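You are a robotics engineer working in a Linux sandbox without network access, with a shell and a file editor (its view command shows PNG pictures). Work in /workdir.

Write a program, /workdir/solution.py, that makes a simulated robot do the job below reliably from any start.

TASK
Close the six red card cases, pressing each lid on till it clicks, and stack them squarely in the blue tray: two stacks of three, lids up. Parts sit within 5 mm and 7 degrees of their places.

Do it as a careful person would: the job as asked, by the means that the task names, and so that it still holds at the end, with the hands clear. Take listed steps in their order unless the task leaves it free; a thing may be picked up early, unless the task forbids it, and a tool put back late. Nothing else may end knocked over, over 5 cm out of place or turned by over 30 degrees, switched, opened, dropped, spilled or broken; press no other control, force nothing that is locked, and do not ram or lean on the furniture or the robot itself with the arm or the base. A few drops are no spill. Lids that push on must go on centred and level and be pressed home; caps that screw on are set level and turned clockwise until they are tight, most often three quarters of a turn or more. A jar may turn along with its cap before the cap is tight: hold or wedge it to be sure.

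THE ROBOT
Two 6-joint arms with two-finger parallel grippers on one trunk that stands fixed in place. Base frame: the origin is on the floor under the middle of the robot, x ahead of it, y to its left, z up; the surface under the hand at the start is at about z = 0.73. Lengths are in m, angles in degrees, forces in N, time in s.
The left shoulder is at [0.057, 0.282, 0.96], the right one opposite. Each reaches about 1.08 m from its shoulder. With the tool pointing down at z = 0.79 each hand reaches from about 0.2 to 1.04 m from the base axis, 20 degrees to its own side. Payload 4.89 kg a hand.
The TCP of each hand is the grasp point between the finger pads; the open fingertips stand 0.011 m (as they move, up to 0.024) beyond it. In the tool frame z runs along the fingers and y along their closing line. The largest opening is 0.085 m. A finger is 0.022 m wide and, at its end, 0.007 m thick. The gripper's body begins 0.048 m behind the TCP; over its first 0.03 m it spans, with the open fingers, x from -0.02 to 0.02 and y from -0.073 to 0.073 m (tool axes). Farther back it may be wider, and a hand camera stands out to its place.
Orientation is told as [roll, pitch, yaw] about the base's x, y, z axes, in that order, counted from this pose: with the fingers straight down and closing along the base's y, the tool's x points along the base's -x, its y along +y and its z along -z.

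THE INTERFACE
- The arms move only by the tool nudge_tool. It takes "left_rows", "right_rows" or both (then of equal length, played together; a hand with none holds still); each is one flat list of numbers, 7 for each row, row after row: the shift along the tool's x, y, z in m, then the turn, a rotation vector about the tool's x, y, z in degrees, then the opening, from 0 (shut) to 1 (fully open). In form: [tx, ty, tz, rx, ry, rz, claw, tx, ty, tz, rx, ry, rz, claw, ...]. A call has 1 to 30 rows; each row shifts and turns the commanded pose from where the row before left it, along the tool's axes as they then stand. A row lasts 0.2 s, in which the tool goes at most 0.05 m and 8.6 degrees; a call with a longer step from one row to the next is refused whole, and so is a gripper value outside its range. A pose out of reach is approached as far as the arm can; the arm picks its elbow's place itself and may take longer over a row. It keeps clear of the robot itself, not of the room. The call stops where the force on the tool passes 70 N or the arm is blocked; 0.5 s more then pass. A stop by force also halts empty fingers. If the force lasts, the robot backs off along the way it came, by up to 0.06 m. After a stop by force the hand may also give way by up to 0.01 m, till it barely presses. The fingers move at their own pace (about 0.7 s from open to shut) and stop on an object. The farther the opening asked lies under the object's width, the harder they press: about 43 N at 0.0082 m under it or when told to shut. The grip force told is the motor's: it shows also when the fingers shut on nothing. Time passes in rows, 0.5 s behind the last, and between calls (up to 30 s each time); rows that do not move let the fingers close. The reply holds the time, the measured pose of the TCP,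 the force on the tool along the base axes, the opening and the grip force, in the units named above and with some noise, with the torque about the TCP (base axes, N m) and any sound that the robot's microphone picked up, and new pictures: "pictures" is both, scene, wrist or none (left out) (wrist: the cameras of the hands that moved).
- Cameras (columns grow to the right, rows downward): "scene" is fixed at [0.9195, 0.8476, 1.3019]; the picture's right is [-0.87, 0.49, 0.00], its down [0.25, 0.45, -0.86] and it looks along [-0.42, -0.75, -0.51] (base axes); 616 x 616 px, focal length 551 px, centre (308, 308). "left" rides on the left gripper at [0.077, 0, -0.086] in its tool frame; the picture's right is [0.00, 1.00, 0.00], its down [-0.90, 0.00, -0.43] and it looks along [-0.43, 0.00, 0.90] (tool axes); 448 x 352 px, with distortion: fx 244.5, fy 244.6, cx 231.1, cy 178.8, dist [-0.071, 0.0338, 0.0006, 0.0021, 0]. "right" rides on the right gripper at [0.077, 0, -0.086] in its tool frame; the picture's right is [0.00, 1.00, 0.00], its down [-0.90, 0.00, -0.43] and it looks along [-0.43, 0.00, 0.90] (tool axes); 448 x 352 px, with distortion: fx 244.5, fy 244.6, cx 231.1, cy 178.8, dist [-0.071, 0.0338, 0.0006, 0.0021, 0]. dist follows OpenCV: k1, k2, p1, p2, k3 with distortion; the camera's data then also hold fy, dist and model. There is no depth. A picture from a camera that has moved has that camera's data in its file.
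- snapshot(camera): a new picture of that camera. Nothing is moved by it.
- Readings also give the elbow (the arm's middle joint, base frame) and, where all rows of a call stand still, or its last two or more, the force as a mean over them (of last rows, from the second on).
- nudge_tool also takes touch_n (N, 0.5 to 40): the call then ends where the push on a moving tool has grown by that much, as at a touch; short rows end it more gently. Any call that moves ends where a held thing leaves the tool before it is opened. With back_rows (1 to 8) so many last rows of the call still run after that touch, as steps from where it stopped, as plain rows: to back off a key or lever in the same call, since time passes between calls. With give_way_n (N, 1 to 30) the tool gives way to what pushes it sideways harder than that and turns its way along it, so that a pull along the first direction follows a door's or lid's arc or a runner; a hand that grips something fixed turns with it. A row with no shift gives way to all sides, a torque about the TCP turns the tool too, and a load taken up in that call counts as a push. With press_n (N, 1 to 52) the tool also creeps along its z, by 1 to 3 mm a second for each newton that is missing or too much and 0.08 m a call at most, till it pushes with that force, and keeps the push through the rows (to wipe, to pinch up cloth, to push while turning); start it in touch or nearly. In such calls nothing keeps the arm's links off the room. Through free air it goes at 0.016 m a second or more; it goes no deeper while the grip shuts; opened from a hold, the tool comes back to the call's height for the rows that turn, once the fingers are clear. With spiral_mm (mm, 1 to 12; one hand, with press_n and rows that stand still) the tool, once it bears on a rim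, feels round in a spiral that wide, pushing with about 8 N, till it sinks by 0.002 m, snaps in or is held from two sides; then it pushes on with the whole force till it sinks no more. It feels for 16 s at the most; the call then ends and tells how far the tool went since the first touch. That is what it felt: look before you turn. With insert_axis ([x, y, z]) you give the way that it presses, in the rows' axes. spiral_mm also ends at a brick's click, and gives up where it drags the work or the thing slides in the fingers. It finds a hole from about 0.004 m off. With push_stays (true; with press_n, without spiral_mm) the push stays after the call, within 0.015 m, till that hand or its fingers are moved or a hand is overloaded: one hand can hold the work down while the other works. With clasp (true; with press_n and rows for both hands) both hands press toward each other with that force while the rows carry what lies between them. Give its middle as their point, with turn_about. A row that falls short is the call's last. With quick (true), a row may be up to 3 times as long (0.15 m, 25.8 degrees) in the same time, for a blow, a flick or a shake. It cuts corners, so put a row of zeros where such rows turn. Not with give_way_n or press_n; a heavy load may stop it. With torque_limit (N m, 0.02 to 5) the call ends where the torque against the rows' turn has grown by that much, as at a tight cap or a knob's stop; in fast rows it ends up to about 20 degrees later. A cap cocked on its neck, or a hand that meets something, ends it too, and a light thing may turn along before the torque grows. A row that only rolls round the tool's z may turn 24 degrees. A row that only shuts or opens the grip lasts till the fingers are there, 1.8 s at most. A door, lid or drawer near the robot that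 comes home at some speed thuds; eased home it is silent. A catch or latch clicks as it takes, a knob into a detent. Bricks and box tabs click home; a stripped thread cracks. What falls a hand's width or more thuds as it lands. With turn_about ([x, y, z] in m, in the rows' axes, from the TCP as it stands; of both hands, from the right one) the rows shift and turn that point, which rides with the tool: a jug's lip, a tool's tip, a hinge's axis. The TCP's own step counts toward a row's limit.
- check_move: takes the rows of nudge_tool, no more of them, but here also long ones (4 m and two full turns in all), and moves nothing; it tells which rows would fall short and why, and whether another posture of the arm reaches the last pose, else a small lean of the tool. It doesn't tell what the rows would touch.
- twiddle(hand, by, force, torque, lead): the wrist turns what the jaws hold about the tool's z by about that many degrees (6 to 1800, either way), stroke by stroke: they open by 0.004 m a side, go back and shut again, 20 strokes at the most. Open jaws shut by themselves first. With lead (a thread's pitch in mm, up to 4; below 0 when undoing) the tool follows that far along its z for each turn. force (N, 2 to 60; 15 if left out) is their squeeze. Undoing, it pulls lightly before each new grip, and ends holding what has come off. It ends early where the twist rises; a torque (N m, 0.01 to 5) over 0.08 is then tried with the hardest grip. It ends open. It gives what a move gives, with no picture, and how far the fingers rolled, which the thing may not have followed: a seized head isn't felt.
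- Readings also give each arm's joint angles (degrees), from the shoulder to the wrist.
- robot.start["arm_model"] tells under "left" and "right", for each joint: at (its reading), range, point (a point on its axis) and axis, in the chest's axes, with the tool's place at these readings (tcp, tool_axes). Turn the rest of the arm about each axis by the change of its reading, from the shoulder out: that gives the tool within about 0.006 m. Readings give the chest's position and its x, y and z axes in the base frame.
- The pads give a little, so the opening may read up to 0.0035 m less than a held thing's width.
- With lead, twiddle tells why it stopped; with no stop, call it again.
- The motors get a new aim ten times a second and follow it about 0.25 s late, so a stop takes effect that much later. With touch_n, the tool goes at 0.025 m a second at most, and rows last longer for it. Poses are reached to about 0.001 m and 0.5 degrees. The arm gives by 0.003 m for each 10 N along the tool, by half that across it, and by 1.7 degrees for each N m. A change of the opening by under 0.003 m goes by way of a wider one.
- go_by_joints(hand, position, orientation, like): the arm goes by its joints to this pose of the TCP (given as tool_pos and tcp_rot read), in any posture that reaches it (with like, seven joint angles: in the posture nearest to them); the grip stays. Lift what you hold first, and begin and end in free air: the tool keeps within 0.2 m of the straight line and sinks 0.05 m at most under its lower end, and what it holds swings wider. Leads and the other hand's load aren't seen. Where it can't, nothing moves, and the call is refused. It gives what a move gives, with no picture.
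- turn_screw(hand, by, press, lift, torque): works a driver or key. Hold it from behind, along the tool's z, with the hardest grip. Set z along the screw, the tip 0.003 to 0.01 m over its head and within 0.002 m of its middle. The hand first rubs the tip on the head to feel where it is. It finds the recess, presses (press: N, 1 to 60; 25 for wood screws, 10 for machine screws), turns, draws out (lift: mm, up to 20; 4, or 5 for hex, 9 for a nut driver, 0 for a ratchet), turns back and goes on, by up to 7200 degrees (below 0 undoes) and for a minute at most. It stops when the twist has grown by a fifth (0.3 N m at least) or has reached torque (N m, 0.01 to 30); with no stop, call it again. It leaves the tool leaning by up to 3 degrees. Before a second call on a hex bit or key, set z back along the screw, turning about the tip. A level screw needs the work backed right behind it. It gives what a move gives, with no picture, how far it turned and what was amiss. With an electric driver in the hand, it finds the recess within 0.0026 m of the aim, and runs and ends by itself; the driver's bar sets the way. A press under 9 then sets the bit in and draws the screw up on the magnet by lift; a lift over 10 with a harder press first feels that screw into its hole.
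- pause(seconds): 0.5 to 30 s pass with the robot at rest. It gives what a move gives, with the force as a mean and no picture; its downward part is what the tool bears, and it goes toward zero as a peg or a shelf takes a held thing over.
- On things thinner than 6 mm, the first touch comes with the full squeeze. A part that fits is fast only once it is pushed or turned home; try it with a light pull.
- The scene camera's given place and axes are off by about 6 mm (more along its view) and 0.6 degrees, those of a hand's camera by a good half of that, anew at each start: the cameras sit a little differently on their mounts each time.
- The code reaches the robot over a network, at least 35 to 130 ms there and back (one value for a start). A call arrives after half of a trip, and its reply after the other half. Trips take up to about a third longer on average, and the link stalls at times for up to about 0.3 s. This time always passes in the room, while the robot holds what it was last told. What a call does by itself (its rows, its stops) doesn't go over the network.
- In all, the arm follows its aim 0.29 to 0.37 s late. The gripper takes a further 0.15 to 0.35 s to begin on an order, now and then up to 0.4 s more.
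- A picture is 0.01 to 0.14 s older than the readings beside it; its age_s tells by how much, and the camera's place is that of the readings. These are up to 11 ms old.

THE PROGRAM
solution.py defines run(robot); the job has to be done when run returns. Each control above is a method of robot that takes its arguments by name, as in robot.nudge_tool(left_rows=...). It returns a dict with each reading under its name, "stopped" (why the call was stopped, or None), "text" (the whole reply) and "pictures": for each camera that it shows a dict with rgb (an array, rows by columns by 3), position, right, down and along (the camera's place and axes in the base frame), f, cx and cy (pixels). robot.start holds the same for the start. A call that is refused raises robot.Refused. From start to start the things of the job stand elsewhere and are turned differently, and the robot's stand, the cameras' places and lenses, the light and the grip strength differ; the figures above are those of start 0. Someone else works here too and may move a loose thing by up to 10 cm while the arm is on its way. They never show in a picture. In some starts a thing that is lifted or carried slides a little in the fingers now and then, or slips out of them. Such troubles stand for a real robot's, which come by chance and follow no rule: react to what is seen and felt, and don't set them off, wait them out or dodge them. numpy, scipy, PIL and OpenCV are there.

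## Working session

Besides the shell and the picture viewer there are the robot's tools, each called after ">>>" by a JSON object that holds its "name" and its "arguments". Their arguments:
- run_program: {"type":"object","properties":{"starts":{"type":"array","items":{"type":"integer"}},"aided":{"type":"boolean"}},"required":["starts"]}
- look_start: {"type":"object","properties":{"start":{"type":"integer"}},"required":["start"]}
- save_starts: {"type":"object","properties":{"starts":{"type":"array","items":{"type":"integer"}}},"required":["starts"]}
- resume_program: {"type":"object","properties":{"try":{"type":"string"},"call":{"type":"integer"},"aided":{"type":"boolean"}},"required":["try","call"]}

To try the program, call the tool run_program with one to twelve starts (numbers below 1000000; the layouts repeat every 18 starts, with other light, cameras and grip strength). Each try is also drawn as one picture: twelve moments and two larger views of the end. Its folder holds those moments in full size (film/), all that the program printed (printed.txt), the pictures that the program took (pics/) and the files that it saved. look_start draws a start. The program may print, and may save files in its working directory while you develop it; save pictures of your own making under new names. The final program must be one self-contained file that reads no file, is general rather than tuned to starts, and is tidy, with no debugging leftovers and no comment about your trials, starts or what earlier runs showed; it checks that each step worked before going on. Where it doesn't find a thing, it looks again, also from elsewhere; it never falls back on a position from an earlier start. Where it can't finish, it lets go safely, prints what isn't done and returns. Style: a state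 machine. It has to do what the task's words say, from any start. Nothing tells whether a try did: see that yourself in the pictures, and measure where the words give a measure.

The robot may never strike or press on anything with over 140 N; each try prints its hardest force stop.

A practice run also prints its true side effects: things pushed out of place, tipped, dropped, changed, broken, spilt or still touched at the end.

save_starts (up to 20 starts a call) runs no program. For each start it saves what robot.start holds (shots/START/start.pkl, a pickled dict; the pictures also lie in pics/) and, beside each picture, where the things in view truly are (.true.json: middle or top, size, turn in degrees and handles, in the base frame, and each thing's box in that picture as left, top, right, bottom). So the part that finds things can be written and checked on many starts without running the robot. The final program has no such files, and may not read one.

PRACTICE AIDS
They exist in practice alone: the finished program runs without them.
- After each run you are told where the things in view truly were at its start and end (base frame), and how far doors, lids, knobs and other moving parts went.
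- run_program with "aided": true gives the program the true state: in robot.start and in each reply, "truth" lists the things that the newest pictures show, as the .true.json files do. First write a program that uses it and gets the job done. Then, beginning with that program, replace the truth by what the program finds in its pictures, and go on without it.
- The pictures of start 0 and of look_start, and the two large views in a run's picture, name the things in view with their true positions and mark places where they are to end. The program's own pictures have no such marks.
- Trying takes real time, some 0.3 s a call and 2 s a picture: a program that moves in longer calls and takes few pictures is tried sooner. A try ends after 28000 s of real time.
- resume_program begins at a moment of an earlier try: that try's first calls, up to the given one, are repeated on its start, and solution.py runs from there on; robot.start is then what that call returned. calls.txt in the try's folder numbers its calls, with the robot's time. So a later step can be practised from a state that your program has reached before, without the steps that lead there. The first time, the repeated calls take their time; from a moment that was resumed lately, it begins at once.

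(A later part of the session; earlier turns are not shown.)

```bash
cd /workdir; cat src/f_plan.py
```

```text
# ---------------------------------------------------------------------------- planning

HOVER = 0.047                       # how far above its grasp a hand waits and looks
STANDING_BACK = 0.071               # from this far behind a thing's end, a held part lets that end be seen
MAX_DETOURS = 16
TURN_OVER = shift(z=HEIGHT) @ turn("y", 180)
# The way of a lid's leading corner onto its base: how far outside the base's corner, how high,
# and whether the lid is tilted.  The lid hooks the corner, draws it a little to square the base,
# comes level over the other walls and goes back to the middle.
HOOKING = ((0.0035, 0.027, True), (0.0035, 0.013, True), (-0.0022, 0.013, True),
           (-0.0052, 0.015, False), (0.0009, 0.014, False))


class State(Enum):
    FIND_BOARD = auto()
    SURVEY = auto()
    PLAN = auto()
    SLIDE = auto()
    PICK = auto()
    HAND_OVER = auto()
    CLOSE = auto()
    PRESS = auto()
    MOVE = auto()
    STACK = auto()
    RECOVER = auto()
    FINISH = auto()


def tip_depth(opening):
    """How far the fingertips stand beyond the TCP."""
    return 0.0235 - 0.0125 * (opening / MAX_OPENING) ** 3


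def both(*values):
    return [sign * value for value in values for sign in (-1, 1)]


def gripper_points(opening=MAX_OPENING, width=MAX_OPENING):
    """Points on the gripper and its camera, in the tool's frame, as it shuts from opening to width."""
    tip, inner = tip_depth(width), opening / 2
    return np.vstack([
        lattice((-0.011, 0, 0.011), both(inner, inner + 0.0063), np.linspace(tip - 0.036, tip, 5)),
        lattice((-0.0085, 0.0085), both(inner + 0.011, inner + 0.0153), np.linspace(tip - 0.0075, tip - 0.03, 4)),
        lattice((-0.014, 0.014), both(inner + 0.024), [-0.031]),
        lattice((-0.02, 0.02), np.linspace(-0.073, 0.073, 7), (-0.045, -0.07)),
        lattice((-0.042, 0.042), (-0.042, 0, 0.042), (-0.093, -0.13, -0.17)),
        lattice([0.062], (-0.016, 0.016), [-0.093]), lattice([0.091], (-0.016, 0.016), [-0.079]),
        lattice([0.101], (-0.016, 0.016), [-0.1])])


@dataclass(eq=False)
class Grasp:
    pose: np.ndarray        # of the tool, in the part's frame
    opening: float          # of the fingers on their way there
    width: float            # of what they close on
    cost: float

    def __post_init__(self):
        self.points = gripper_points(self.opening, self.width)

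    def behind(self, pose, distance):
        """The held part's pose moved along its length, away from the end that the camera is over."""
        return pose @ shift(-distance * np.sign(self.pose[0, 0]))


def make_grasp(spot, tilt, lowest, width, cost):
    """A grasp at this spot of a part, leaning by tilt, with the fingertips this far above its foot."""
    lean = math.radians(abs(tilt))
    height = lowest + tip_depth(width) * math.cos(lean) + 0.011 * math.sin(lean)
    return Grasp(spot @ shift(z=height) @ turn("y", tilt) @ DOWN, min(MAX_OPENING, width + 0.016), width, cost)


def span_grasps(heights, offsets, tilts):
    """Grasps across a part's width; the deep, upright and central ones hold best."""
    return [make_grasp(turn("z", end) @ shift(offset), tilt, lowest, 2 * HALF[1],
                       lowest / 0.003 + abs(tilt) / 15 + (tilt < -20) + abs(offset) / 0.02)
            for lowest, end, offset, tilt in itertools.product(heights, (0, 180), offsets, tilts)]


def wall_grasps():
    """Grasps on one wall of an open part."""
    return [make_grasp(turn("z", side) @ shift(HALF[side % 180 // 90] - 0.0028) @ turn("z", way), tilt, 0.007, 0.002,
                       10 + abs(tilt) / 15)
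            for side, way, tilt in itertools.product((0, 90, 180, 270), (-90, 90), (0, 25, 45))]


def sliding_grasps(way):
    """The open fingers astride a part's top edges, high enough to pass over the rail.

    One of them is to draw the part this way along its y; the hand may lean the same way."""
    return [make_grasp(turn("z", 90 + 90 * way) @ shift(0, MAX_OPENING / 2, lowest) @ turn("x", lean)
                       @ shift(0, -MAX_OPENING / 2) @ turn("z", end) @ shift(-0.0045 * np.sign(tilt)),
                       tilt, 0, MAX_OPENING, lean / 3 + 3 * abs(tilt))
            for end, tilt, (lean, lowest) in itertools.product(
                (0, 180), (0, -28, 28), ((0, 0.0182), (4, 0.0173), (8, 0.0165)))]


OFFSETS, TILTS = (0, -0.02, 0.02, -0.038, 0.038), (0, -15, 15, -28, 28, 42)
LEVEL_GRASPS = span_grasps((0.004, 0.007), [0], [0])
GIVING_GRASPS = span_grasps([0.003], [0.038], (42, 32))
STACKING_GRASPS = span_grasps((0.005, 0.0118), OFFSETS[:3], TILTS[:5])
MOVING_GRASPS = span_grasps((0.0055, 0.0125), OFFSETS, TILTS)
PRESSING_GRASPS = [make_grasp(turn("z", end), tilt, HEIGHT, 0, abs(tilt) / 5)
                   for end, tilt in itertools.product((0, 90, 180, 270), TILTS)]
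WALL_GRASPS = wall_grasps()
SLIDING_GRASPS = {way: sliding_grasps(way) for way in (-1, 1)}


def drawn(part, grasp, distance):
    """The tool's pose once a finger has drawn the part this far along its y."""
    gap = MAX_OPENING / 2 - HALF[1] + (0.0032 if part.kind is BASE else 0.0005)
    return part.pose @ shift(y=distance + math.copysign(gap, distance)) @ grasp.pose


@dataclass
class Errand:
    """Which arm takes which part how, and the state that deals with the part then."""
    cost: float
    arm: Arm
    part: Thing
    grasp: Grasp
    then: State
    goal: object = None


def cheapest(options):
    return min(options, key=lambda option: option[0], default=None)


def effort(arm, start, goal):
    """About how many seconds a move takes."""
    first, last = arm.joints(start), arm.joints(goal)
    swing = 0.0 if first is None else np.abs(last - first).max()
    return swing / 90 + apart(start, goal) / 0.2 + max(0.0, 40 - last[2]) / 15


def view_pose(arm, target, distance, heading, least_lean=0):
    """A tool pose whose camera has the target in the free upper half of its picture."""
    outward = np.asarray(target[:2]) - arm.root[:2]
    axis = np.array([outward[1], -outward[0], 0]) / np.linalg.norm(outward)
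    for lean in range(least_lean, 56, 6):
        pose = (shift(*target) @ spin(math.radians(lean) * axis) @ turn("z", heading) @ shift(z=distance)
                @ DOWN @ turn("y", 11) @ shift(-0.077, 0, 0.086))
        if arm.reaches(pose, 4, 25):
            return pose
    return None


class Planner:
    """Chooses what to do next from what the arms can reach and the fingers have room for."""

    def __init__(self, robot, world):
        self.robot, self.world = robot, world
        self.failures = []          # errands that went wrong cost more the next time
        self.detours = Counter()    # errands that only made room, for each stage of the job
        self.chance = np.random.default_rng(0)

    def fits(self, arm, tool, grasp, but, elbow=15):
        return (all(arm.reaches(pose, 5, elbow) for pose in (tool, raised(tool, HOVER + 0.02)))
                and not self.world.blocked(apply(tool, grasp.points), 0.0015, but).any())

    def exposure(self, grasp, place):
        """What it costs that a load is held near the board's edge while its place is looked at."""
        return 60 * max(0.0, 0.05 + self.world.overhang(grasp.behind(place, STANDING_BACK + HALF[0])[:3, 3]))

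    def pickups(self, part, grasps, but=None):
        """The ways to take a part: (cost, arm, grasp, tool pose).  One that lies on others goes first."""
        if self.world.covered(part, but):
            return
        urgency = 0 if part.lies_flat else 25
        for arm, grasp in itertools.product(self.robot.arms, grasps):
            tool = part.pose @ grasp.pose
            if self.fits(arm, tool, grasp, but or part):
                failed = sum(1 + 3 * (errand.arm is arm) + 3 * (errand.grasp is grasp)
                             for errand in self.failures if apart(errand.part.pose, part.pose) < 0.02)
                yield grasp.cost + effort(arm, arm.aim, tool) / 2 + failed - urgency, arm, grasp, tool

    def is_seat(self, base):
        """Whether a base lies firmly enough to have a lid pressed on."""
        return base.lies_flat and self.world.overhang(base.corners()).max() < 0.014

    def seats(self, arm, grasp, start):
        """The bases that this arm can put its lid on: (cost, base, the lid's turn on it)."""
        for base, end in itertools.product(filter(self.is_seat, self.world.of(BASE)), (0, 180)):
            place = base.pose @ flat_pose(0, 0, LID_ON, end)
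            if self.fits(arm, place @ grasp.pose, grasp, base, elbow=25) and not self.world.covered(base):
                yield (effort(arm, start, place @ grasp.pose) + self.exposure(grasp, place)
                       - 6 * arm.side * base.pose[1, 3]), base, end

    def hookings(self, arm, grasp, base, end):
        """For each corner of the base, the tool's way to hook the lid on; the freest and nearest first."""
        seat = base.pose @ turn("z", end)
        nearest = np.where(apply(inverse(seat), arm.root)[:2] < 0, -1, 1)
        ways = []
        for signs in nearest * [(1, 1), (-1, -1), (-1, 1), (1, -1)]:
            tilt = turn("y", 5.5 * signs[0]) @ turn("x", -8.6 * signs[1])
            ways.append([seat @ shift(*signs * (HALF + outside), height) @ (tilt if tilted else np.eye(4))
                         @ shift(*-signs * HALF) @ grasp.pose for outside, height, tilted in HOOKING])
        return sorted(filter(arm.follows, ways), key=lambda way: any(
            self.world.blocked(apply(tool, grasp.points), 0.001, base).any() for tool in way))

    def pockets(self, arm, grasp, start, but=None):
        """The pockets that this arm can put its case in: (cost, pocket, the case's turn in it)."""
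        heights = [len(stack) for stack in self.world.stacks]
        for pocket, end in itertools.product((0, 1), (0, 180)):
            place = self.world.place(pocket, heights[pocket]) @ turn("z", end)
            if (heights[pocket] == min(heights) < STACK_HEIGHT and self.fits(arm, place @ grasp.pose, grasp, but)
                    and not self.world.covered(Thing(CASE, raised(place, -CASE_HEIGHT)), but)):
                yield effort(arm, start, place @ grasp.pose) + self.exposure(grasp, place), pocket, end

    def landings(self, arm, grasp, start, spots, but=None):
        """Those of the spots where this arm can set its part down: (cost, the part's pose)."""
        for spot, end in itertools.product(spots, (0, 180)):
            pose = spot @ turn("z", end)
            if self.fits(arm, pose @ grasp.pose, grasp, but):
                yield effort(arm, start, pose @ grasp.pose), pose

    def meeting(self, giver, grasp):
        """Where an upturned lid can change hands: (cost, the giver's pose, the taker's grasp)."""
        taker, options = self.robot.other(giver), []
        middle = self.world.board[:2, 3]
        for back, heading, roll, taking in itertools.product((0.04, 0.1, 0.16), range(-45, 46, 15),
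                                                             (55, 65, 75), LEVEL_GRASPS):
            giving = (flat_pose(middle[0] - back, middle[1] + 0.02 * giver.side, 0.9, heading - 90 * giver.side)
                      @ turn("y", -roll) @ DOWN)
            tool = giving @ inverse(grasp.pose) @ TURN_OVER @ taking.pose
            stops = [(arm, pose @ shift(z=-away)) for arm, pose in ((giver, giving), (taker, tool)) for away in (0, 0.09)]
            if all(arm.reaches(pose, 13, 25) for arm, pose in stops):
                strain = max(abs(arm.joints(pose)[4] - 90) for arm, pose in stops) + max(tilt_of(giving), tilt_of(tool))
                options.append((strain / 10 + back * 20 + (tool[2, 0] < 0) + taking.cost, giving, taking))
        return cheapest(options)

    def closing_errands(self):
        for lid in self.world.of(LID):
            base = self.world.base_under(lid)
            for cost, arm, grasp, tool in self.pickups(lid, PRESSING_GRASPS if base else LEVEL_GRASPS):
                if base:
                    yield Errand(cost, arm, lid, grasp, State.PRESS, base)
                elif seat := cheapest(self.seats(arm, grasp, tool)):
                    yield Errand(cost + seat[0], arm, lid, grasp, State.CLOSE)
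        for lid in self.world.of(UPTURNED):
            for cost, arm, grasp, _ in self.pickups(lid, GIVING_GRASPS):
                taker = self.robot.other(arm)
                if any(self.seats(taker, LEVEL_GRASPS[0], taker.aim)) or any(
                        self.landings(taker, LEVEL_GRASPS[0], taker.aim, self.world.free_spots(lid), lid)):
                    yield Errand(cost - 20, arm, lid, grasp, State.HAND_OVER)

    def stacking_errands(self):
        for case in self.world.of(CASE):
            for cost, arm, grasp, tool in self.pickups(case, STACKING_GRASPS):
                if pocket := cheapest(self.pockets(arm, grasp, tool, case)):
                    yield Errand(cost + pocket[0], arm, case, grasp, State.STACK)

    def served(self, part, pose):
        """How many arms could do this part's next step if it lay at this pose."""
        if part.kind is BASE and not self.is_seat(Thing(BASE, pose)):
            return 0
        grasps = GIVING_GRASPS if part.kind is UPTURNED else LEVEL_GRASPS
        return sum(any(self.fits(arm, pose @ grasp.pose, grasp, part, elbow=30) for grasp in grasps)
                   for arm in self.robot.arms)

    def sliding_errands(self, waiting):
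        """Draws a part that the fingers have no room for a little way to where they have."""
        for part in waiting:
            if not part.lies_flat or self.served(part, part.pose):
                continue
            stuck = not any(self.pickups(part, MOVING_GRASPS))
            body = lattice(np.linspace(-HALF[0], HALF[0], 9), both(HALF[1]), [0.005])
            for way, grasps in SLIDING_GRASPS.items():
                goals = {distance: Thing(part.kind, part.pose @ shift(y=distance)) for distance in itertools.takewhile(
                    lambda distance: not self.world.blocked(apply(part.pose, body + [0, distance, 0]), 0.003, part).any(),
                    way * np.arange(0.003, 0.03, 0.0015))}
                good = [distance for distance, goal in goals.items() if self.served(part, goal.pose)]
                if stuck and not good:
                    good = [distance for distance, goal in goals.items() if any(self.pickups(goal, MOVING_GRASPS, part))]
                for cost, arm, grasp, _ in self.pickups(part, grasps if good else []):
                    distance = good[min(len(good) // 2, 5)]
                    if self.fits(arm, drawn(part, grasp, distance), grasp, part):
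                        yield Errand(cost - 30, arm, part, grasp, State.SLIDE, distance)

    def spots(self, part, away, count=150):
        """Free spots at least this far from the part, with how many arms could serve it there."""
        spots = [spot for spot in self.world.free_spots(part) if apart(spot, part.pose) > away]
        return [(self.served(part, spots[index]), spots[index]) for index in self.chance.permutation(len(spots))[:count]]

    def carrying_errands(self, part, goals, cost):
        """For each arm, the best way to bring the part to one of the goals."""
        grasps = MOVING_GRASPS + (WALL_GRASPS if part.kind in (BASE, UPTURNED) else [])
        pickups = sorted(self.pickups(part, grasps if goals else []), key=lambda pickup: pickup[0])
        for arm in self.robot.arms:
            for taking, _, grasp, tool in [pickup for pickup in pickups if pickup[1] is arm][:6]:
                if landing := cheapest(self.landings(arm, grasp, tool, goals[:40], part)):
                    yield Errand(cost + taking + landing[0], arm, part, grasp, State.MOVE, landing[1])
                    break

    def moving_errands(self, waiting):
        """Brings a waiting part to where more arms can serve it."""
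        for part in waiting:
            now = self.served(part, part.pose) if part.lies_flat else 0
            spots = self.spots(part, 0.03) if now < 2 else []
            for arms in range(now + 1, 3):
                yield from self.carrying_errands(part, [spot for count, spot in spots if count == arms], 30 * now - 10 * arms)

    def clearing_errands(self, waiting, direct):
        """Takes a part out of the way, best one without which something could be done."""
        parts = self.world.parts
        for part in parts:
            others = [other for other in waiting if other is not part]
            self.world.parts = [other for other in parts if other is not part]
            helps = any(itertools.chain(direct(), self.sliding_errands(others), self.moving_errands(others)))
            self.world.parts = parts
            crowding = min((apart(part.pose, other.pose) for other in others), default=1)
            goals = [spot for count, spot in self.spots(part, 0.12)
                     if count == 1 and all(apart(spot, other.pose) > 0.13 for other in others)]
            goals = goals or [spot for _, spot in self.spots(part, 0.05)]
            yield from self.carrying_errands(part, goals, 150 - 60 * helps + 50 * crowding + self.chance.uniform(0, 10))

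    def next_errand(self):
        """All cases are closed before the first is stacked, unless one of them cannot be closed."""
        pairs = self.world.of(BASE) and self.world.of(LID, UPTURNED)
        for waiting, direct, progress in (
                (pairs and self.world.of(BASE, LID, UPTURNED), self.closing_errands, self.world.closed),
                (self.world.of(CASE), self.stacking_errands, len(self.world.stacked))):
            errands = list(direct())
            if waiting and self.detours[direct, progress] < MAX_DETOURS:
                errands += self.sliding_errands(waiting)
                for bearable, more in ((20, self.moving_errands(waiting)), (90, self.clearing_errands(waiting, direct))):
                    if all(errand.cost > bearable for errand in errands):
                        errands += more
            if errand := min(errands, key=lambda errand: errand.cost, default=None):
                self.detours[direct, progress] += errand.then in (State.SLIDE, State.MOVE)
                return errand
        return None
```

```bash
cd /workdir; head -c 29000 src/g_job.py
```

```text
# ----------------------------------------------------------------------------- the job

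MAX_STEPS, MAX_TROUBLES = 400, 20
MAX_SURVEYS = 3                     # in a row, while something is missing
TOUCH = 3.0                         # N
# How far along the board the left and the right hand look, how far across it, from what
# distance, with what heading and with what lean.
SURVEY_LOOKS = (((0.42, 0.08), -0.05, 0.40, 0, 30), ((0.25, 0.25), -0.05, 0.40, 0, 30),
                ((0.08, 0.42), -0.05, 0.40, 0, 30), ((0.05, 0.27), -0.02, 0.29, 80, 0),
                ((0.27, 0.05), -0.02, 0.29, 80, 0), ((0.40, 0.16), -0.02, 0.29, -80, 0),
                ((0.16, 0.40), -0.02, 0.29, -80, 0))


class Trouble(Exception):
    """Something is not as it was expected to be."""


@dataclass
class Load:
    """A part in a hand.  The grasp's pose follows what the hand's camera sees."""
    part: Thing
    grasp: Grasp
    taken: Grasp            # as it was when the fingers shut
    origin: np.ndarray      # where the part was then


class Job:
    """The state machine: each state is a method that does one step and returns the next state."""

    def __init__(self, link):
        self.link = link
        self.robot = Robot(link)
        self.world = self.planner = self.errand = None
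        self.loads = {}
        self.doubts = []        # poses that a close look did not bear out
        self.calibrated = False
        self.troubles = 0
        self.placings = 0       # how often a case was set down in the tray
        self.misses = 0         # surveys in a row whose parts did not add up
        self.idle = 0           # plans in a row that found nothing to do

    def run(self):
        state = State.FIND_BOARD
        for _ in range(MAX_STEPS):
            if state is State.FINISH or self.troubles > MAX_TROUBLES:
                break
            try:
                state = getattr(self, state.name.lower())()
            except (Trouble, self.link.Refused) as trouble:
                print(f"{state.name}: {trouble}")
                self.troubles += 1
                state = State.RECOVER
        self.finish()

    # ------------------------------------------------------------------------ moving

    def play(self, paths, **options):
        """Plays paths that should run freely.  Returns whether they ended at a touch."""
        if any(path is None for path in paths.values()):
            raise Trouble("out of reach")
        finished = self.robot.play(paths, **options)
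        for arm, load in list(self.loads.items()):
            if arm.opening < load.grasp.width - 0.012 or self.robot.lost(arm):
                self.world.fallen.append(self.loads.pop(arm).part)
                raise Trouble(f"the {load.part.kind.name} slipped out of the {arm.name} hand")
            load.part.pose = arm.pose @ inverse(load.grasp.pose)
        if not finished and not self.robot.touched():
            raise Trouble(self.robot.reply["stopped"])
        return not finished

    def go(self, arm, *stops, **options):
        return self.play({arm: arm.route(*stops)}, **options)

    def feel(self, arm, *stops, touch=TOUCH):
        """Moves slowly through the stops.  Returns whether the hand met something on the way."""
        return self.play({arm: arm.route(*stops, step=0.0017)}, touch_n=touch)

    def settle(self, arm, goal):
        """Goes to a pose nearby, and makes up for what the move misses it by."""
        for _ in range(3):
            self.go(arm, goal)
            if np.linalg.norm(difference(arm.pose, goal)[:3]) < 0.0009:
                break

    def grip(self, arm, opening):
        arm.claw = opening / MAX_OPENING
        self.play({arm: [arm.aim]}, rest=0)

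    def way(self, arm, goal):
        """The lowest path to the goal on which the hand and its load clear everything."""
        points = gripper_points()
        if arm in self.loads:
            load = self.loads[arm]
            body = lattice(np.linspace(-HALF[0], HALF[0], 6), np.linspace(-HALF[1], HALF[1], 4), (0, HEIGHT))
            points = np.vstack([load.grasp.points, apply(inverse(load.grasp.pose), body)])
        for level in min(arm.aim[2, 3], goal[2, 3]) + np.arange(0, 0.25, 0.015):
            first, last = (raised(pose, level - pose[2, 3]) if level > pose[2, 3] else pose for pose in (arm.aim, goal))
            legs = ([] if first is arm.aim else arm.line(arm.aim, first), arm.line(first, last),
                    [] if last is goal else arm.line(last, goal))
            if None not in legs and not self.world.blocked(
                    np.array([apply(pose, points) for pose in legs[1]]), 0.011).any():
                return legs[0] + legs[0][-1:] + legs[1] + legs[1][-1:] * bool(legs[2]) + legs[2]
        return None

    def travel(self, arm, goal, **options):
        self.play({arm: self.way(arm, goal)}, **options)

    def park(self, *arms):
        paths = {}
        for arm in arms:
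            rest = flat_pose(0.45, 0.42 * arm.side, 1.0, 0) @ DOWN
            if np.linalg.norm(arm.aim[:3, 3] - rest[:3, 3]) > 0.02:
                paths[arm] = arm.route(rest) if self.world is None else self.way(arm, rest)
        if paths:
            self.play(paths, rest=0)

    # ----------------------------------------------------------------------- looking

    def look(self, arm):
        return Picture(self.link.snapshot(camera=arm.name)["pictures"][arm.name], arm)

    def look_with_both(self, poses):
        poses = {arm: pose for arm, pose in zip(self.robot.arms, poses) if pose is not None}
        if poses:
            self.play({arm: arm.route(pose) if self.world is None else self.way(arm, pose)
                       for arm, pose in poses.items()}, rest=2)
        return [self.look(arm) for arm in poses]

    def confirm(self, thing, pictures, doubt=(0.0008, 0.0003, 0, 0, 0, 0.007)):
        """Checks from close by that a thing is where it was, and refines its pose.

        A survey follows a failed check; if that finds the thing at the same place, it is believed."""
        pictures = [picture.without([part for part in self.world.parts if part is not thing]) for picture in pictures]
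        for level, yaw, reaches in ((0.002, 1, (0.005, 0.003)), (0.005, 2, (0.011, 0.006, 0.003))):
            seen = Thing(thing.kind, thing.pose)
            fit([seen], pictures, [on_the_level(level, yaw)], reaches)
            if not belied(seen, pictures):
                thing.pose = corrected(thing.pose, seen.pose, np.array(doubt))
                return
        if not any(apart(thing.pose, pose) < 0.004 for pose in self.doubts):
            self.doubts.append(thing.pose)
            raise Trouble(f"the {thing.kind.name} is not where it was")

    def look_in_hand(self, arm, picture):
        """Updates where the load sits in the hand."""
        load = self.loads[arm]
        seen = find_in_hand(load.part, picture, self.world.parts + self.world.stacked)
        if seen is not None:
            # A part that was taken level is where it should be lengthwise, and only slides down.
            lengthwise = 0 if tilt_of(load.origin) < 1.5 else 0.0007
            doubt = np.array([lengthwise, 0, 0.0009, 0, 0.015, 0])
            load.part.pose = corrected(load.part.pose @ PADS, seen.pose @ PADS, doubt) @ inverse(PADS)
            load.grasp = replace(load.grasp, pose=inverse(load.part.pose) @ arm.pose)
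        slide = difference(load.grasp.pose, load.taken.pose)
        if seen is None or np.any(np.abs(slide[[0, 2, 4]]) > [0.008, 0.0055, 0.1]):
            raise Trouble(f"the {load.part.kind.name} is no longer held as it was taken")

    def sight(self, arm, place, under, half):
        """Looks at the load, and past it at both ends of the thing under its place."""
        load, pictures = self.loads[arm], []
        higher = [case for case in self.world.stacked if case.pose[2, 3] > under.pose[2, 3] + 0.002]
        for distance in (STANDING_BACK + half, 0.09 - half):
            pose = load.grasp.behind(raised(place, HOVER), distance)
            if self.world.overhang(pose[:3, 3]) < 0.02 and (path := self.way(arm, pose @ load.grasp.pose)):
                self.play({arm: path}, rest=2)
                picture = self.look(arm)
                self.look_in_hand(arm, picture)
                pictures.append(picture.without([load.part, *higher]))
        self.confirm(under, pictures)

    def look_around(self):
        """Pictures of the whole board, from other places each time that something was amiss."""
        board, pictures = self.world.board, []
        angle = 2.4 * (self.troubles + self.idle // 2)
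        along, across = 0.02 * min(1.5 + self.misses, 5) * np.array([math.sin(angle), (math.cos(angle) - 1) / 2])
        for alongs, aside, distance, heading, lean in SURVEY_LOOKS:
            pictures += self.look_with_both([
                view_pose(arm, apply(board, [along - arm.side * out, across + aside, 0.01]),
                          distance, yaw_of(board) + 90 + heading, lean)
                for arm, out in zip(self.robot.arms, alongs)])
        return pictures

    def find_fixtures(self, pictures):
        """Fits the tray and the rail, and looks for them afresh if they were moved."""
        world = self.world
        before = world.tray.pose
        pictures = [picture.without(world.stacked) for picture in pictures]
        for thing in (world.tray, world.rail):
            fit([thing], pictures, [on_the_level(0.01, 3)], (0.012, 0.006))
            if match(thing, pictures, 0.004) < 0.6 and (found := find_one(pictures, thing.kind, world.board[:2, 3])):
                thing.pose = found.pose @ turn("z", 180 * (found.pose[:3, 0] @ thing.pose[:3, 0] < 0))
        if not self.calibrated:
            fit([world.tray, world.rail], pictures, [on_the_level(0.01, 3)] * 2, (0.006, 0.003), self.robot.arms)
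        world.follow(world.tray, before)

    def check_stacks(self, pictures):
        """Takes the cases of a stack for loose ones, from the top down to the first that shows."""
        for stack, other in itertools.permutations(self.world.stacks):
            views = [picture.without(other) for picture in pictures]
            while stack:
                top = Thing(STACKED, stack[-1].pose)
                fit([top], views, [on_the_level(0.004, 3)], (0.008, 0.004, 0.003))
                if match(top, views) > GOOD_MATCH:
                    stack[-1] = top
                    break
                self.world.parts.append(Thing(CASE, stack.pop().pose))

    def find_clear_parts(self, pictures):
        """The parts that lie by themselves, the plainest first.  At first this also calibrates the cameras."""
        fixtures = [self.world.tray, self.world.rail]
        parts = find_rectangles(pictures, LID, self.world.board[:2, 3], 2 * CASES, 0.45)
        arms = () if self.calibrated else self.robot.arms
        for reaches in ((0.012, 0.006, 0.003), (0.004, 0.003)):
            things = fixtures * (not self.calibrated) + parts
            spreads = [on_the_level(0.01, 6) if self.world.overhang(thing.pose[:3, 3]) < -0.012 or thing in fixtures
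                       else spread(0.01, 0.006, 4, 6) for thing in things]
            fit(things, pictures, spreads, reaches, arms)
            for part in parts:
                part.kind = classify(part, pictures)
        for thing in fixtures:
            thing.pose = flat_pose(*thing.pose[:2, 3], BOARD_Z, yaw_of(thing.pose))
        for part in parts:
            lay(part, pictures, self.world)
            part.kind = classify(part, pictures)
        matches, clear = {part: match(part, pictures) for part in parts}, []
        for part in sorted(parts, key=matches.get, reverse=True):
            if matches[part] > GOOD_MATCH and not any(part.overlaps(other) for other in clear):
                clear.append(part)
        return clear

    def find_parts(self, pictures):
        """The loose parts: those that lie clear, those that are covered where they were, and what covers them."""
        world = self.world
        expected = 2 * CASES - world.closed - len(world.stacked)
        clear, hidden = self.find_clear_parts(pictures)[:expected], []
        if len(clear) < expected:
            for old in sorted(world.parts, key=lambda part: part.pose[2, 3]):
                if is_red(old, pictures) and not any(
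                        apart(old.pose, part.pose) < 0.03 and (old.kind is BASE) == (part.kind is BASE) for part in clear):
                    hidden.append(old)
            clear = [part for part in clear if not any(part.overlaps(old) for old in hidden)]
            del hidden[expected - len(clear) - 1:]
        while len(clear + hidden) < expected and (part := find_topmost(pictures, world, clear, hidden)):
            clear.append(part)
        return clear + hidden

    def mark_cases(self, parts):
        """A closed case looks like a lid: each of them is taken for the one that was nearest before."""
        known, seen = ([part for part in group if part.kind in (LID, CASE)]
                       for group in (self.world.parts + self.world.fallen, parts))
        if self.world.closed == CASES:
            for part in seen:
                part.kind = CASE
        elif known and seen:
            distances = [[np.linalg.norm(old.pose[:3, 3] - new.pose[:3, 3]) for new in seen] for old in known]
            for old, new in zip(*linear_sum_assignment(np.sqrt(distances))):
                seen[new].kind = known[old].kind

    # ------------------------------------------------------------------------ states

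    def find_board(self):
        for x, y in ((0.76, 0.0), (0.6, 0.0), (0.9, 0.0), (0.7, 0.2), (0.7, -0.2)):
            pictures = self.look_with_both([view_pose(arm, (x, y + 0.2 * arm.side, BOARD_Z), 0.48, 0)
                                            for arm in self.robot.arms])
            tray = find_one(pictures, TRAY, (x, y))
            rail = tray and find_one(pictures, RAIL, tray.pose[:2, 3])
            if rail:
                self.world = World(tray, rail)
                self.planner = Planner(self.robot, self.world)
                return State.SURVEY
        print("The board with the tray is nowhere to be seen.")
        return State.FINISH

    def survey(self):
        world, pictures = self.world, self.look_around()
        self.find_fixtures(pictures)
        self.check_stacks(pictures)
        parts = self.find_parts([picture.without(world.stacked) for picture in pictures])
        self.mark_cases(parts)
        bases, lids, upturned, cases = (sum(part.kind is kind for part in parts) for kind in (BASE, LID, UPTURNED, CASE))
        complete = bases == lids + upturned == CASES - world.closed and cases + len(world.stacked) == world.closed
        self.misses = 0 if complete else self.misses + 1
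        believed = complete or self.misses >= MAX_SURVEYS
        if believed:
            world.parts, world.fallen, self.calibrated = parts, [], True
            world.centre_bases()
        world.sort_stacks()
        if not believed:
            raise Trouble("the parts that show do not add up to six cases")
        return State.PLAN

    def plan(self):
        self.errand = self.planner.next_errand()
        if self.errand is None:
            self.idle += 1
            return State.FINISH if self.done or self.idle > MAX_SURVEYS else State.SURVEY
        self.idle = 0
        return self.errand.then if self.errand.then in (State.SLIDE, State.PRESS) else State.PICK

    @property
    def done(self):
        """Whether a survey after the last errand has shown both stacks complete."""
        return self.idle > 1 and len(self.world.stacked) == CASES

    def hover(self, arm, part, grasp):
        """Brings the hand over a part, checks that it is still there and sets the fingers for it."""
        self.park(self.robot.other(arm))
        arm.claw = 1.0
        self.travel(arm, raised(part.pose @ grasp.pose, HOVER), rest=2)
        self.confirm(part, [self.look(arm)])
        if grasp.opening < MAX_OPENING:
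            self.grip(arm, grasp.opening)

    def straddle(self, arm, part, grasp):
        """Brings the open fingers down beside a part."""
        for aside in (0, 0.0018, -0.0018):
            tool = grasp.pose @ shift(y=aside)
            self.settle(arm, part.pose @ raised(tool, 0.028))
            if not self.feel(arm, part.pose @ tool) or (inverse(part.pose) @ arm.pose)[2, 3] < tool[2, 3] + 0.002:
                return
        raise Trouble("a finger comes down on something")

    def slide(self):
        arm, part, grasp, distance = self.errand.arm, self.errand.part, self.errand.grasp, self.errand.goal
        self.hover(arm, part, grasp)
        self.straddle(arm, part, grasp)
        if self.feel(arm, drawn(part, grasp, distance), touch=8):
            raise Trouble(f"the {part.kind.name} does not slide")
        part.pose = part.pose @ shift(y=distance)
        self.go(arm, raised(part.pose @ grasp.pose, 0.004), raised(part.pose @ grasp.pose, HOVER), rest=2)
        self.confirm(part, [self.look(arm)])
        return State.PLAN

    def pick(self):
        arm, part, grasp = self.errand.arm, self.errand.part, self.errand.grasp
        self.hover(arm, part, grasp)
        self.straddle(arm, part, grasp)
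        self.take(arm, part, grasp)
        self.world.parts.remove(part)
        self.go(arm, raised(arm.aim, HOVER), rest=0)
        return self.errand.then

    def take(self, arm, part, grasp):
        """Shuts the fingers, which bring the part's middle between them."""
        self.grip(arm, 0.0)
        if not grasp.width - 0.009 < arm.opening < grasp.width + 0.004:
            raise Trouble(f"the fingers did not close on the {part.kind.name}")
        sunk = difference(arm.pose, part.pose @ grasp.pose)
        grasp = replace(grasp, pose=grasp.pose @ shift(sunk[0], 0, sunk[2]) @ spin([0, sunk[4], 0]))
        self.loads[arm] = Load(part, grasp, grasp, part.pose)

    def release(self, arm):
        load = self.loads.pop(arm)
        self.grip(arm, load.grasp.opening)
        return load.part

    def let_go(self, arm, pose):
        """Leaves the load, which has come to rest at this pose, and lifts the hand off it."""
        part = self.loads[arm].part
        part.pose = pose
        self.world.parts.append(part)
        self.release(arm)
        self.go(arm, raised(arm.aim, HOVER), rest=0)
        return part

    def hand_over(self):
        giver, taker = self.errand.arm, self.robot.other(self.errand.arm)
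        meeting = self.planner.meeting(giver, self.loads[giver].grasp)
        if meeting is None:
            raise Trouble("the hands cannot meet")
        _, giving, grasp = meeting
        self.travel(giver, giving)
        lid = Thing(LID, self.loads[giver].part.pose @ TURN_OVER)
        taker.claw = 1.0
        self.travel(taker, lid.pose @ grasp.pose @ shift(z=-0.09))
        self.go(taker, lid.pose @ grasp.pose @ shift(z=-HOVER), rest=2)
        pictures = [self.look(taker).without(self.world.parts)]
        fit([lid], pictures, [np.array([0.01, 0.002, 0.005, 0.01, 0.08, 0.01])], (0.016, 0.008, 0.004, 0.002))
        if match(lid, pictures, 0.0015) < 0.4:
            raise Trouble("the lid is not where the other hand should hold it")
        self.straddle(taker, lid, grasp)
        self.take(taker, lid, grasp)
        self.release(giver)
        self.go(giver, giver.aim @ shift(z=-0.08), rest=0)
        self.park(giver)
        if any(self.planner.seats(taker, self.loads[taker].grasp, taker.aim)):
            return State.CLOSE
        self.errand.goal = None
        return State.MOVE

    def close(self):
        (arm, load), = self.loads.items()
        seat = cheapest(self.planner.seats(arm, load.grasp, arm.aim))
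        if seat is None:
            raise Trouble("no base is within reach")
        _, base, end = seat
        clicks = self.robot.clicks
        for attempt in range(4):
            self.sight(arm, base.pose @ turn("z", end), base, HALF[0])
            ways = self.planner.hookings(arm, load.grasp, base, end)
            if not ways:
                raise Trouble("the base is out of reach")
            above, *way = ways[attempt % len(ways)]
            tool = base.pose @ flat_pose(0, 0, LID_ON, end) @ load.grasp.pose
            self.go(arm, raised(above, 0.01))
            self.settle(arm, above)
            if not any(self.feel(arm, pose, touch=4.5) for pose in way):
                self.feel(arm, raised(tool, -0.003))
            if arm.pose[2, 3] < tool[2, 3] + 0.005:
                return self.push_home(arm, base, clicks)
            self.go(arm, raised(arm.aim, 0.02), rest=0)
        raise Trouble("the lid does not go on")

    def push_home(self, arm, base, clicks):
        """Pushes the lid down till it clicks.  One that does not is left to the fingertips."""
        start = arm.aim
        for depth in (0.0055, 0.0075):
            if self.robot.clicks == clicks:
                self.play({arm: arm.route(raised(start, -depth), step=0.0015)}, rest=3)
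        self.go(arm, arm.pose, rest=0)
        lid = self.let_go(arm, raised(base.pose, LID_ON + 0.002))
        if self.robot.clicks > clicks:
            self.world.join(lid, base)
        return State.PLAN

    def press(self):
        """Presses on a lid that has sunk onto its base, till it clicks or is felt to be home."""
        arm, lid, grasp, base = self.errand.arm, self.errand.part, self.errand.grasp, self.errand.goal
        self.hover(arm, lid, grasp)
        self.grip(arm, 0.0)
        home = flat_pose(*lid.pose[:2, 3], base.pose[2, 3] + LID_ON, yaw_of(lid.pose))
        clicks, gaps = self.robot.clicks, []
        for along in (0, -0.035, 0.035):
            if self.robot.clicks == clicks:
                tool = home @ shift(along) @ grasp.pose
                self.go(arm, raised(tool, 0.022))
                self.feel(arm, raised(tool, -0.014), touch=22)
                gaps.append(arm.pose[2, 3] - tool[2, 3])
                self.go(arm, raised(tool, 0.03), rest=0)
        if min(gaps) < -0.008:
            raise Trouble("there is no lid on the base")
        if self.robot.clicks > clicks or max(gaps) < 0.002:
            base.pose = raised(home, -LID_ON)
            self.world.join(lid, base)
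        else:
            lid.pose = raised(home, 0.008)
        return State.PLAN

    def lower(self, arm, tool, slack, touch=TOUCH):
        """Lowers the load till it touches.  Returns whether that is at most slack above this pose."""
        if path := self.way(arm, raised(tool, 0.036 + slack)):
            self.play({arm: path})
            self.settle(arm, raised(tool, 0.01 + slack))
            if self.feel(arm, raised(tool, -0.007), touch=touch) and arm.pose[2, 3] < tool[2, 3] + slack:
                return True
            self.go(arm, raised(tool, 0.036 + slack), rest=0)
        return False

    def put_on_board(self, arm, goal=None):
        """Sets the load down at the goal, on a free spot nearby or where it came from.

        The push is enough to level a part that has swung between the pads."""
        load = self.loads[arm]
        spots = sorted(self.world.free_spots(), key=lambda spot: apart(spot, arm.aim)) + [load.origin]
        for _ in range(5):
            if goal is None:
                landing = cheapest(itertools.islice(self.planner.landings(arm, load.taken, arm.aim, spots), 30))
                if landing is None:
                    break
                goal = landing[1]
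            if self.lower(arm, goal @ load.taken.pose, 0.016, touch=8):
                self.let_go(arm, goal)
                return
            spots, goal = [spot for spot in spots if apart(spot, goal) > 0.08], None
        self.feel(arm, raised(arm.aim, TABLE_Z - load.part.pose[2, 3]))
        self.world.fallen.append(self.release(arm))
        raise Trouble("there was no free spot to set the part down")

    def move(self):
        arm, = self.loads
        self.put_on_board(arm, self.errand.goal)
        return State.PLAN

    def stack(self):
        (arm, load), = self.loads.items()
        choice = cheapest(self.planner.pockets(arm, load.grasp, arm.aim))
        if choice is None:
            raise Trouble("no pocket is within reach")
        _, pocket, end = choice
        world, stack = self.world, self.world.stacks[pocket]
        under, half = (stack[-1], HALF[0]) if stack else (world.tray, TRAY.half[1])
        for along in (0, 0) if stack else (0, 0, 0.0015, -0.0015, 0.003, -0.003):
            before = under.pose
            self.sight(arm, world.place(pocket, len(stack)) @ turn("z", end), under, half)
            world.follow(under, before)
            place = world.place(pocket, len(stack)) @ turn("z", end)
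            tool = place @ shift(along) @ load.grasp.pose
            if self.lower(arm, tool, 0.004):
                self.square(arm, tool)
                self.let_go(arm, place)
                world.sort_stacks()
                self.check_top(arm, pocket)
                return State.PLAN
        raise Trouble("the case does not come to rest at its place")

    def square(self, arm, tool):
        """Sets a load that has come down beside its place down again."""
        for _ in range(3):
            if apart(arm.pose, tool) > 0.0011:
                down = raised(tool, arm.pose[2, 3] - tool[2, 3])
                self.feel(arm, raised(arm.aim, 0.002), raised(down, 0.002), raised(down, -0.004))

    def check_top(self, arm, pocket):
        """Measures, in one picture, how the case that was just stacked sits.  One that is off is stacked anew."""
        world, stack = self.world, self.world.stacks[pocket]
        view = view_pose(arm, apply(stack[-1].pose, [0, 0, CASE_HEIGHT]), 0.22, yaw_of(arm.aim) + 180)
        if view is not None:
            self.travel(arm, view, rest=2)
        picture, before, doubt = self.look(arm), world.tray.pose, (0.0002, 0.0002, 0, 0, 0, 0.003)
        self.confirm(world.tray, [picture.without(world.stacked)], doubt)
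        world.follow(world.tray, before)
        self.confirm(stack[-1], [picture], doubt)
        self.placings += 1
        if not stack[-1].sits_at(world.place(pocket, len(stack) - 1), 0.0025 if self.placings < 2 * CASES else SLACK):
            world.parts.append(Thing(CASE, stack.pop().pose))

    def recover(self):
        """Frees and empties the hands, so that everything can be looked at afresh."""
        if self.errand is not None:
            self.planner.failures.append(self.errand)
            self.errand = None
        self.empty_hands()
        return State.FIND_BOARD if self.world is None else State.SURVEY

    def empty_hands(self):
        for arm in self.robot.arms:
            if arm not in self.loads:
                if arm.claw < 1:
                    self.grip(arm, min(MAX_OPENING, arm.opening + 0.016))
                if arm.aim[2, 3] < 0.93 and (path := arm.route(arm.aim @ shift(z=-0.05))):
                    self.play({arm: path}, rest=0)
                arm.claw = 1.0
        for arm in list(self.loads):
            self.park(self.robot.other(arm))
            self.put_on_board(arm)

    def finish(self):
        try:
            self.empty_hands()
            self.park(*self.robot.arms)
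        except (Trouble, self.link.Refused) as trouble:
            print(f"FINISH: {trouble}")
        if self.world is None:
            print("Not done: no case is closed or stacked.")
        elif self.done:
            print("Done: six closed cases stand in the tray, in two stacks of three.")
        else:
            print(f"Not done: {CASES - len(self.world.stacked)} cases are not stacked, "
                  f"and {CASES - self.world.closed} of them are not closed.")


def run(robot):
    Job(robot).run()
```

```bash
cd /workdir; tail -c +29001 src/g_job.py; echo ------; cat dev/s3.py; cat dev/build.sh; cat dev/lib.py; ls dev; ls
```

```text
------
# survey benchmark with the present code on recorded surveys (state as the run had it); PAT [first call of the survey, to draw: picture indices]
exec(open('/workdir/dev/lib.py').read())
import time
np.set_printoptions(precision=1,suppress=True,linewidth=200,floatmode='fixed',sign=' ')
def job_at(C,c):
    job=Job.__new__(Job); job.robot=type('R',(),dict(arms=list(C.arms.values())))
    w=job.world=World(*[TH(x) for x in c['fixtures']]); w.parts=[TH(x) for x in c['parts']]; w.fallen=[TH(x) for x in c.get('fallen',[])]
    w.stacks=tuple([TH(x) for x in k] for k in c.get('stacks',([],[]))); w.closed=c.get('closed',0); job.calibrated=c['calibrated']; job.misses=job.troubles=job.idle=0
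    pics=C.pics(c); job.look_around=lambda:pics
    return job,pics
def judge(C,c,job):
    T=[t for t in C.truth(c) if t['name'].startswith('red')]; out=[]; used=set()
    for p in job.world.parts+job.world.stacked:
        name='base' if p.kind is BASE else 'lid'; cc=apply(p.pose,[0,0,.011 if p.kind in(BASE,LID,UPTURNED) else .014])
        t=min([t for t in T if name in t['name']],key=lambda t:np.linalg.norm(cc-t['centre'])); e=(cc-t['centre'])*1000
        tilt=abs(wrap(t['tilt'],180)); flip=(t['tilt']>90)!=(p.kind is UPTURNED)
        if np.abs(e).max()>4.5 or flip or abs(tilt_of(p.pose)-tilt)>3.5 or abs(wrap(yaw_of(p.pose)-t['yaw'],180))>3:
            out.append(f"\n     {p.kind.name} at {cc*1000} e {e} yaw {wrap(yaw_of(p.pose)-t['yaw'],180):.0f} tilt {tilt_of(p.pose):.0f}/{t['tilt']}")
    odd=[(t['name'][9:],[int(v*1000) for v in t['centre']],t['tilt']) for t in T if 9<t['tilt']<171 or t['centre'][2]>.7575 and apart(shift(*t['centre']),job.world.tray.pose)>.07]
    return ''.join(out),odd
if __name__=='__main__':
    for C in all_checks(sys.argv[1]):
        for c in C.all:
            if c['what']!='find_fixtures' or len(sys.argv)>2 and c['pics'][0][0]!=int(sys.argv[2]): continue
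            job,pics=job_at(C,c); t0=time.time(); seen=[]; mc=job.mark_cases
            job.mark_cases=lambda parts:(seen.extend(parts),mc(parts))
            try: job.survey(); r='ok'
            except Trouble: r='MISS'; job.world.parts=seen
            bad,odd=judge(C,c,job)
            print(C.run,c['pics'][0][0],r,''.join(sorted(p.kind.name[0] for p in job.world.parts)),[len(s) for s in job.world.stacks],f'{time.time()-t0:.0f}s',odd or '',bad,flush=True)
            if len(sys.argv)>3: save([draw(pics[int(k)],job.world.parts) for k in sys.argv[3:]],2)
cd /workdir; cat src/*.py > solution.py; if [ "$2" = drop ]; then cat dev/drop.py >> solution.py; fi; if [ "$1" = rec ]; then cat dev/rec.py >> solution.py; fi; python3 -m py_compile solution.py; rm -rf __pycache__; wc -l solution.py
import glob,pickle,sys
src=''.join(open(f).read() for f in sorted(glob.glob('/workdir/src/*.py')))
exec(compile(src,'all','exec'))
RUNS=[18,19,20,21,22,23,24,26]
def load(r,pre='007'):
    D=pickle.load(open(f'/workdir/runs/{pre}_start{r}/log.pkl','rb'))
    arms={n:Arm(n,D['start']) for n in('left','right')}
    pics=[Picture(l['pic'],arms[l['hand']]) for l in D['log']]
    truth={}
    for l in D['log']:
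        for t in l['truth']: truth[(t['name'],tuple(np.round(t['centre'],2)))]=t
    return D,arms,pics,list(truth.values())
def true_kind(t):
    if 'tray' in t['name']: return TRAY
    if 'base' in t['name']: return BASE
    if 'lid' in t['name']: return UPTURNED if t['tilt']>90 else LID
def nearest(truth,th):
    c=apply(th.pose,[0,0,th.kind.height/2])
    t=min([t for t in truth if true_kind(t)],key=lambda t:np.linalg.norm(c-t['centre']))
    return t,(c-t['centre'])*1000,wrap(yaw_of(th.pose)-t['yaw'],180)
def draw(pic,things,reach=0.003,z=2):
    im=cv2.resize(np.uint8(np.clip(255*(np.clip(pic.rgb,0,255)/255)**0.6,0,255)),None,fx=z,fy=z,interpolation=cv2.INTER_CUBIC)
    for th in things:
        pts=pic.outline(th)[0]
        for q in pic.project(apply(th.pose,pts)):
            if abs(q).max()<2000: cv2.circle(im,tuple(np.int32(np.round(((q+.5)*z-.5)*16))),10,(255,255,0),-1,cv2.LINE_AA,4)
        e=pic.edges(th,reach)
        if len(e.points):
            m=e.misfit()[0]; px=pic.project(apply(th.pose,e.points))-m[:,None]*e.normals
            for q in px: cv2.circle(im,tuple(np.int32(np.round(((q+.5)*z-.5)*16))),12,(0,255,255),-1,cv2.LINE_AA,4)
    return im
def save(ims,n=2):
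    while len(ims)%n: ims.append(ims[0]*0)
    cv2.imwrite('/workdir/w.png',np.vstack([np.hstack(ims[i:i+n]) for i in range(0,len(ims),n)])[...,::-1])
KINDS={k.name:k for k in(BASE,LID,UPTURNED,CASE,STACKED)}
class Run:
    def __init__(s,run):
        s.D=pickle.load(open(f'/workdir/runs/{run}/rec.pkl','rb')); s.ctx=pickle.load(open(f'/workdir/runs/{run}/ctx.pkl','rb'))
        s.c={c['i']:c for c in s.ctx if 'cam' in c}; s.arms={n:Arm(n,s.D['start']) for n in('left','right')}
    def pic(s,i,mount=True):
        c=s.c[i]; p=s.D['log'][i][2]['pictures'][c['cam']]; arm=s.arms[c['cam']]
        if mount: arm.mount=c['mount']
        return Picture(dict(p,rgb=cv2.imdecode(p['rgb'],1)),arm)
    def parts(s,i): return [Thing(KINDS[k],p.copy()) for k,p in s.c[i]['parts']]
    def true(s,i): return [Thing(true_kind(t),flat_pose(*t['centre'][:2],t['centre'][2]-true_kind(t).height/2,t['yaw'])) for t in s.c[i]['truth'] if true_kind(t)]
def surveys(runs=None):
    """yields name, arms, 8 pictures, truth, close pictures [(pic,truth)]"""
    for r in RUNS:
        if runs and f'007_start{r}' not in runs: continue
        D,arms,pics,truth=load(r); yield f'007_{r}',arms,pics[:8],truth,[(p,l['truth']) for p,l in zip(pics[8:],D['log'][8:])]
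    for d in sorted(glob.glob('/workdir/runs/*/ctx.pkl')):
        run=d.split('/')[-2]
        if runs and run not in runs: continue
        R=Run(run); ids=[i for i,c in R.c.items() if c['where'].startswith('survey')]
        for k in range(0,len(ids)-7,8):
            for a in R.arms.values(): a.mount=np.eye(4)
            truth={}
            for i in ids[k:k+8]:
                for t in R.c[i]['truth']: truth[(t['name'],tuple(np.round(t['centre'],2)))]=t
            end=ids[k+8] if k+8<len(ids) else 1e9
            yield f'{run}_{k//8}',R.arms,[R.pic(i,False) for i in ids[k:k+8]],list(truth.values()),[(R.pic(i,False),c['truth']) for i,c in R.c.items() if ids[k]<i<end and c['where'].startswith('pick')]
KINDS.update({k.name:k for k in(TRAY,RAIL)})
class Checks:
    def __init__(s,run):
        s.run=run; s.D=pickle.load(open(f'/workdir/runs/{run}/rec.pkl','rb')); s.all=pickle.load(open(f'/workdir/runs/{run}/chk.pkl','rb')); s.arms={n:Arm(n,s.D['start']) for n in('left','right')}
    def pics(s,c,mount=True):
        out=[]
        for n,a in s.arms.items(): a.mount=c['mounts'][n] if mount else np.eye(4)
        for i,h,clear in c['pics']:
            p=s.D['log'][i][2]['pictures'][h]; q=Picture(dict(p,rgb=cv2.imdecode(p['rgb'],1)),s.arms[h]); q.clear=np.float32(np.unpackbits(clear).reshape(q.clear.shape)); q.i=i; out.append(q)
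        return out
    def truth(s,c):
        T={}
        for i,_,_ in c['pics']:
            for t in s.D['log'][i][2].get('truth') or []: T[(t['name'],tuple(np.round(t['centre'],2)))]=t
        return [t for t in T.values() if t['name'].startswith(('red case','stacking'))]
def TH(x): return Thing(KINDS[x[0]],x[1].copy())
def all_checks(pat='0*'): return [Checks(d.split('/')[-2]) for d in sorted(glob.glob(f'/workdir/runs/{pat}/chk.pkl'))]
b2.py
b3.py
b4.py
b5.py
base0.py
base1.py
bench.py
build.sh
c1.py
c2.py
c3.py
c4.py
c5.py
c6.py
c7.py
c9.py
chk.py
collect.py
d1.py
d2.py
d3.py
d4.py
d5.py
d6.py
d7.py
dbg.py
drop.py
e1.py
e2.py
e3.py
e4.py
ed.py
fake.py
grip_geo.py
h1.py
kin.py
lay.py
layouts.pkl
lib.py
logs.sh
m1.py
m2.py
mont.py
mont2.py
mont3.py
p1.py
p2.py
p3.py
p4.py
p5.py
p6.py
p7.py
r1.py
r2.py
r3.py
rec.py
rp.py
s1.py
s2.py
s3.py
seg.py
seq.sh
sh.sh
tr.py
v.py
v1.py
v10.py
v2.py
v3.py
v4.py
v5.py
v6.py
v7.py
v8.py
v9.py
x1.py
all.txt
dev
m0.png
m1.png
m2.png
pics
runs
shots
solution.py
src
start0
w.png
z.png
```

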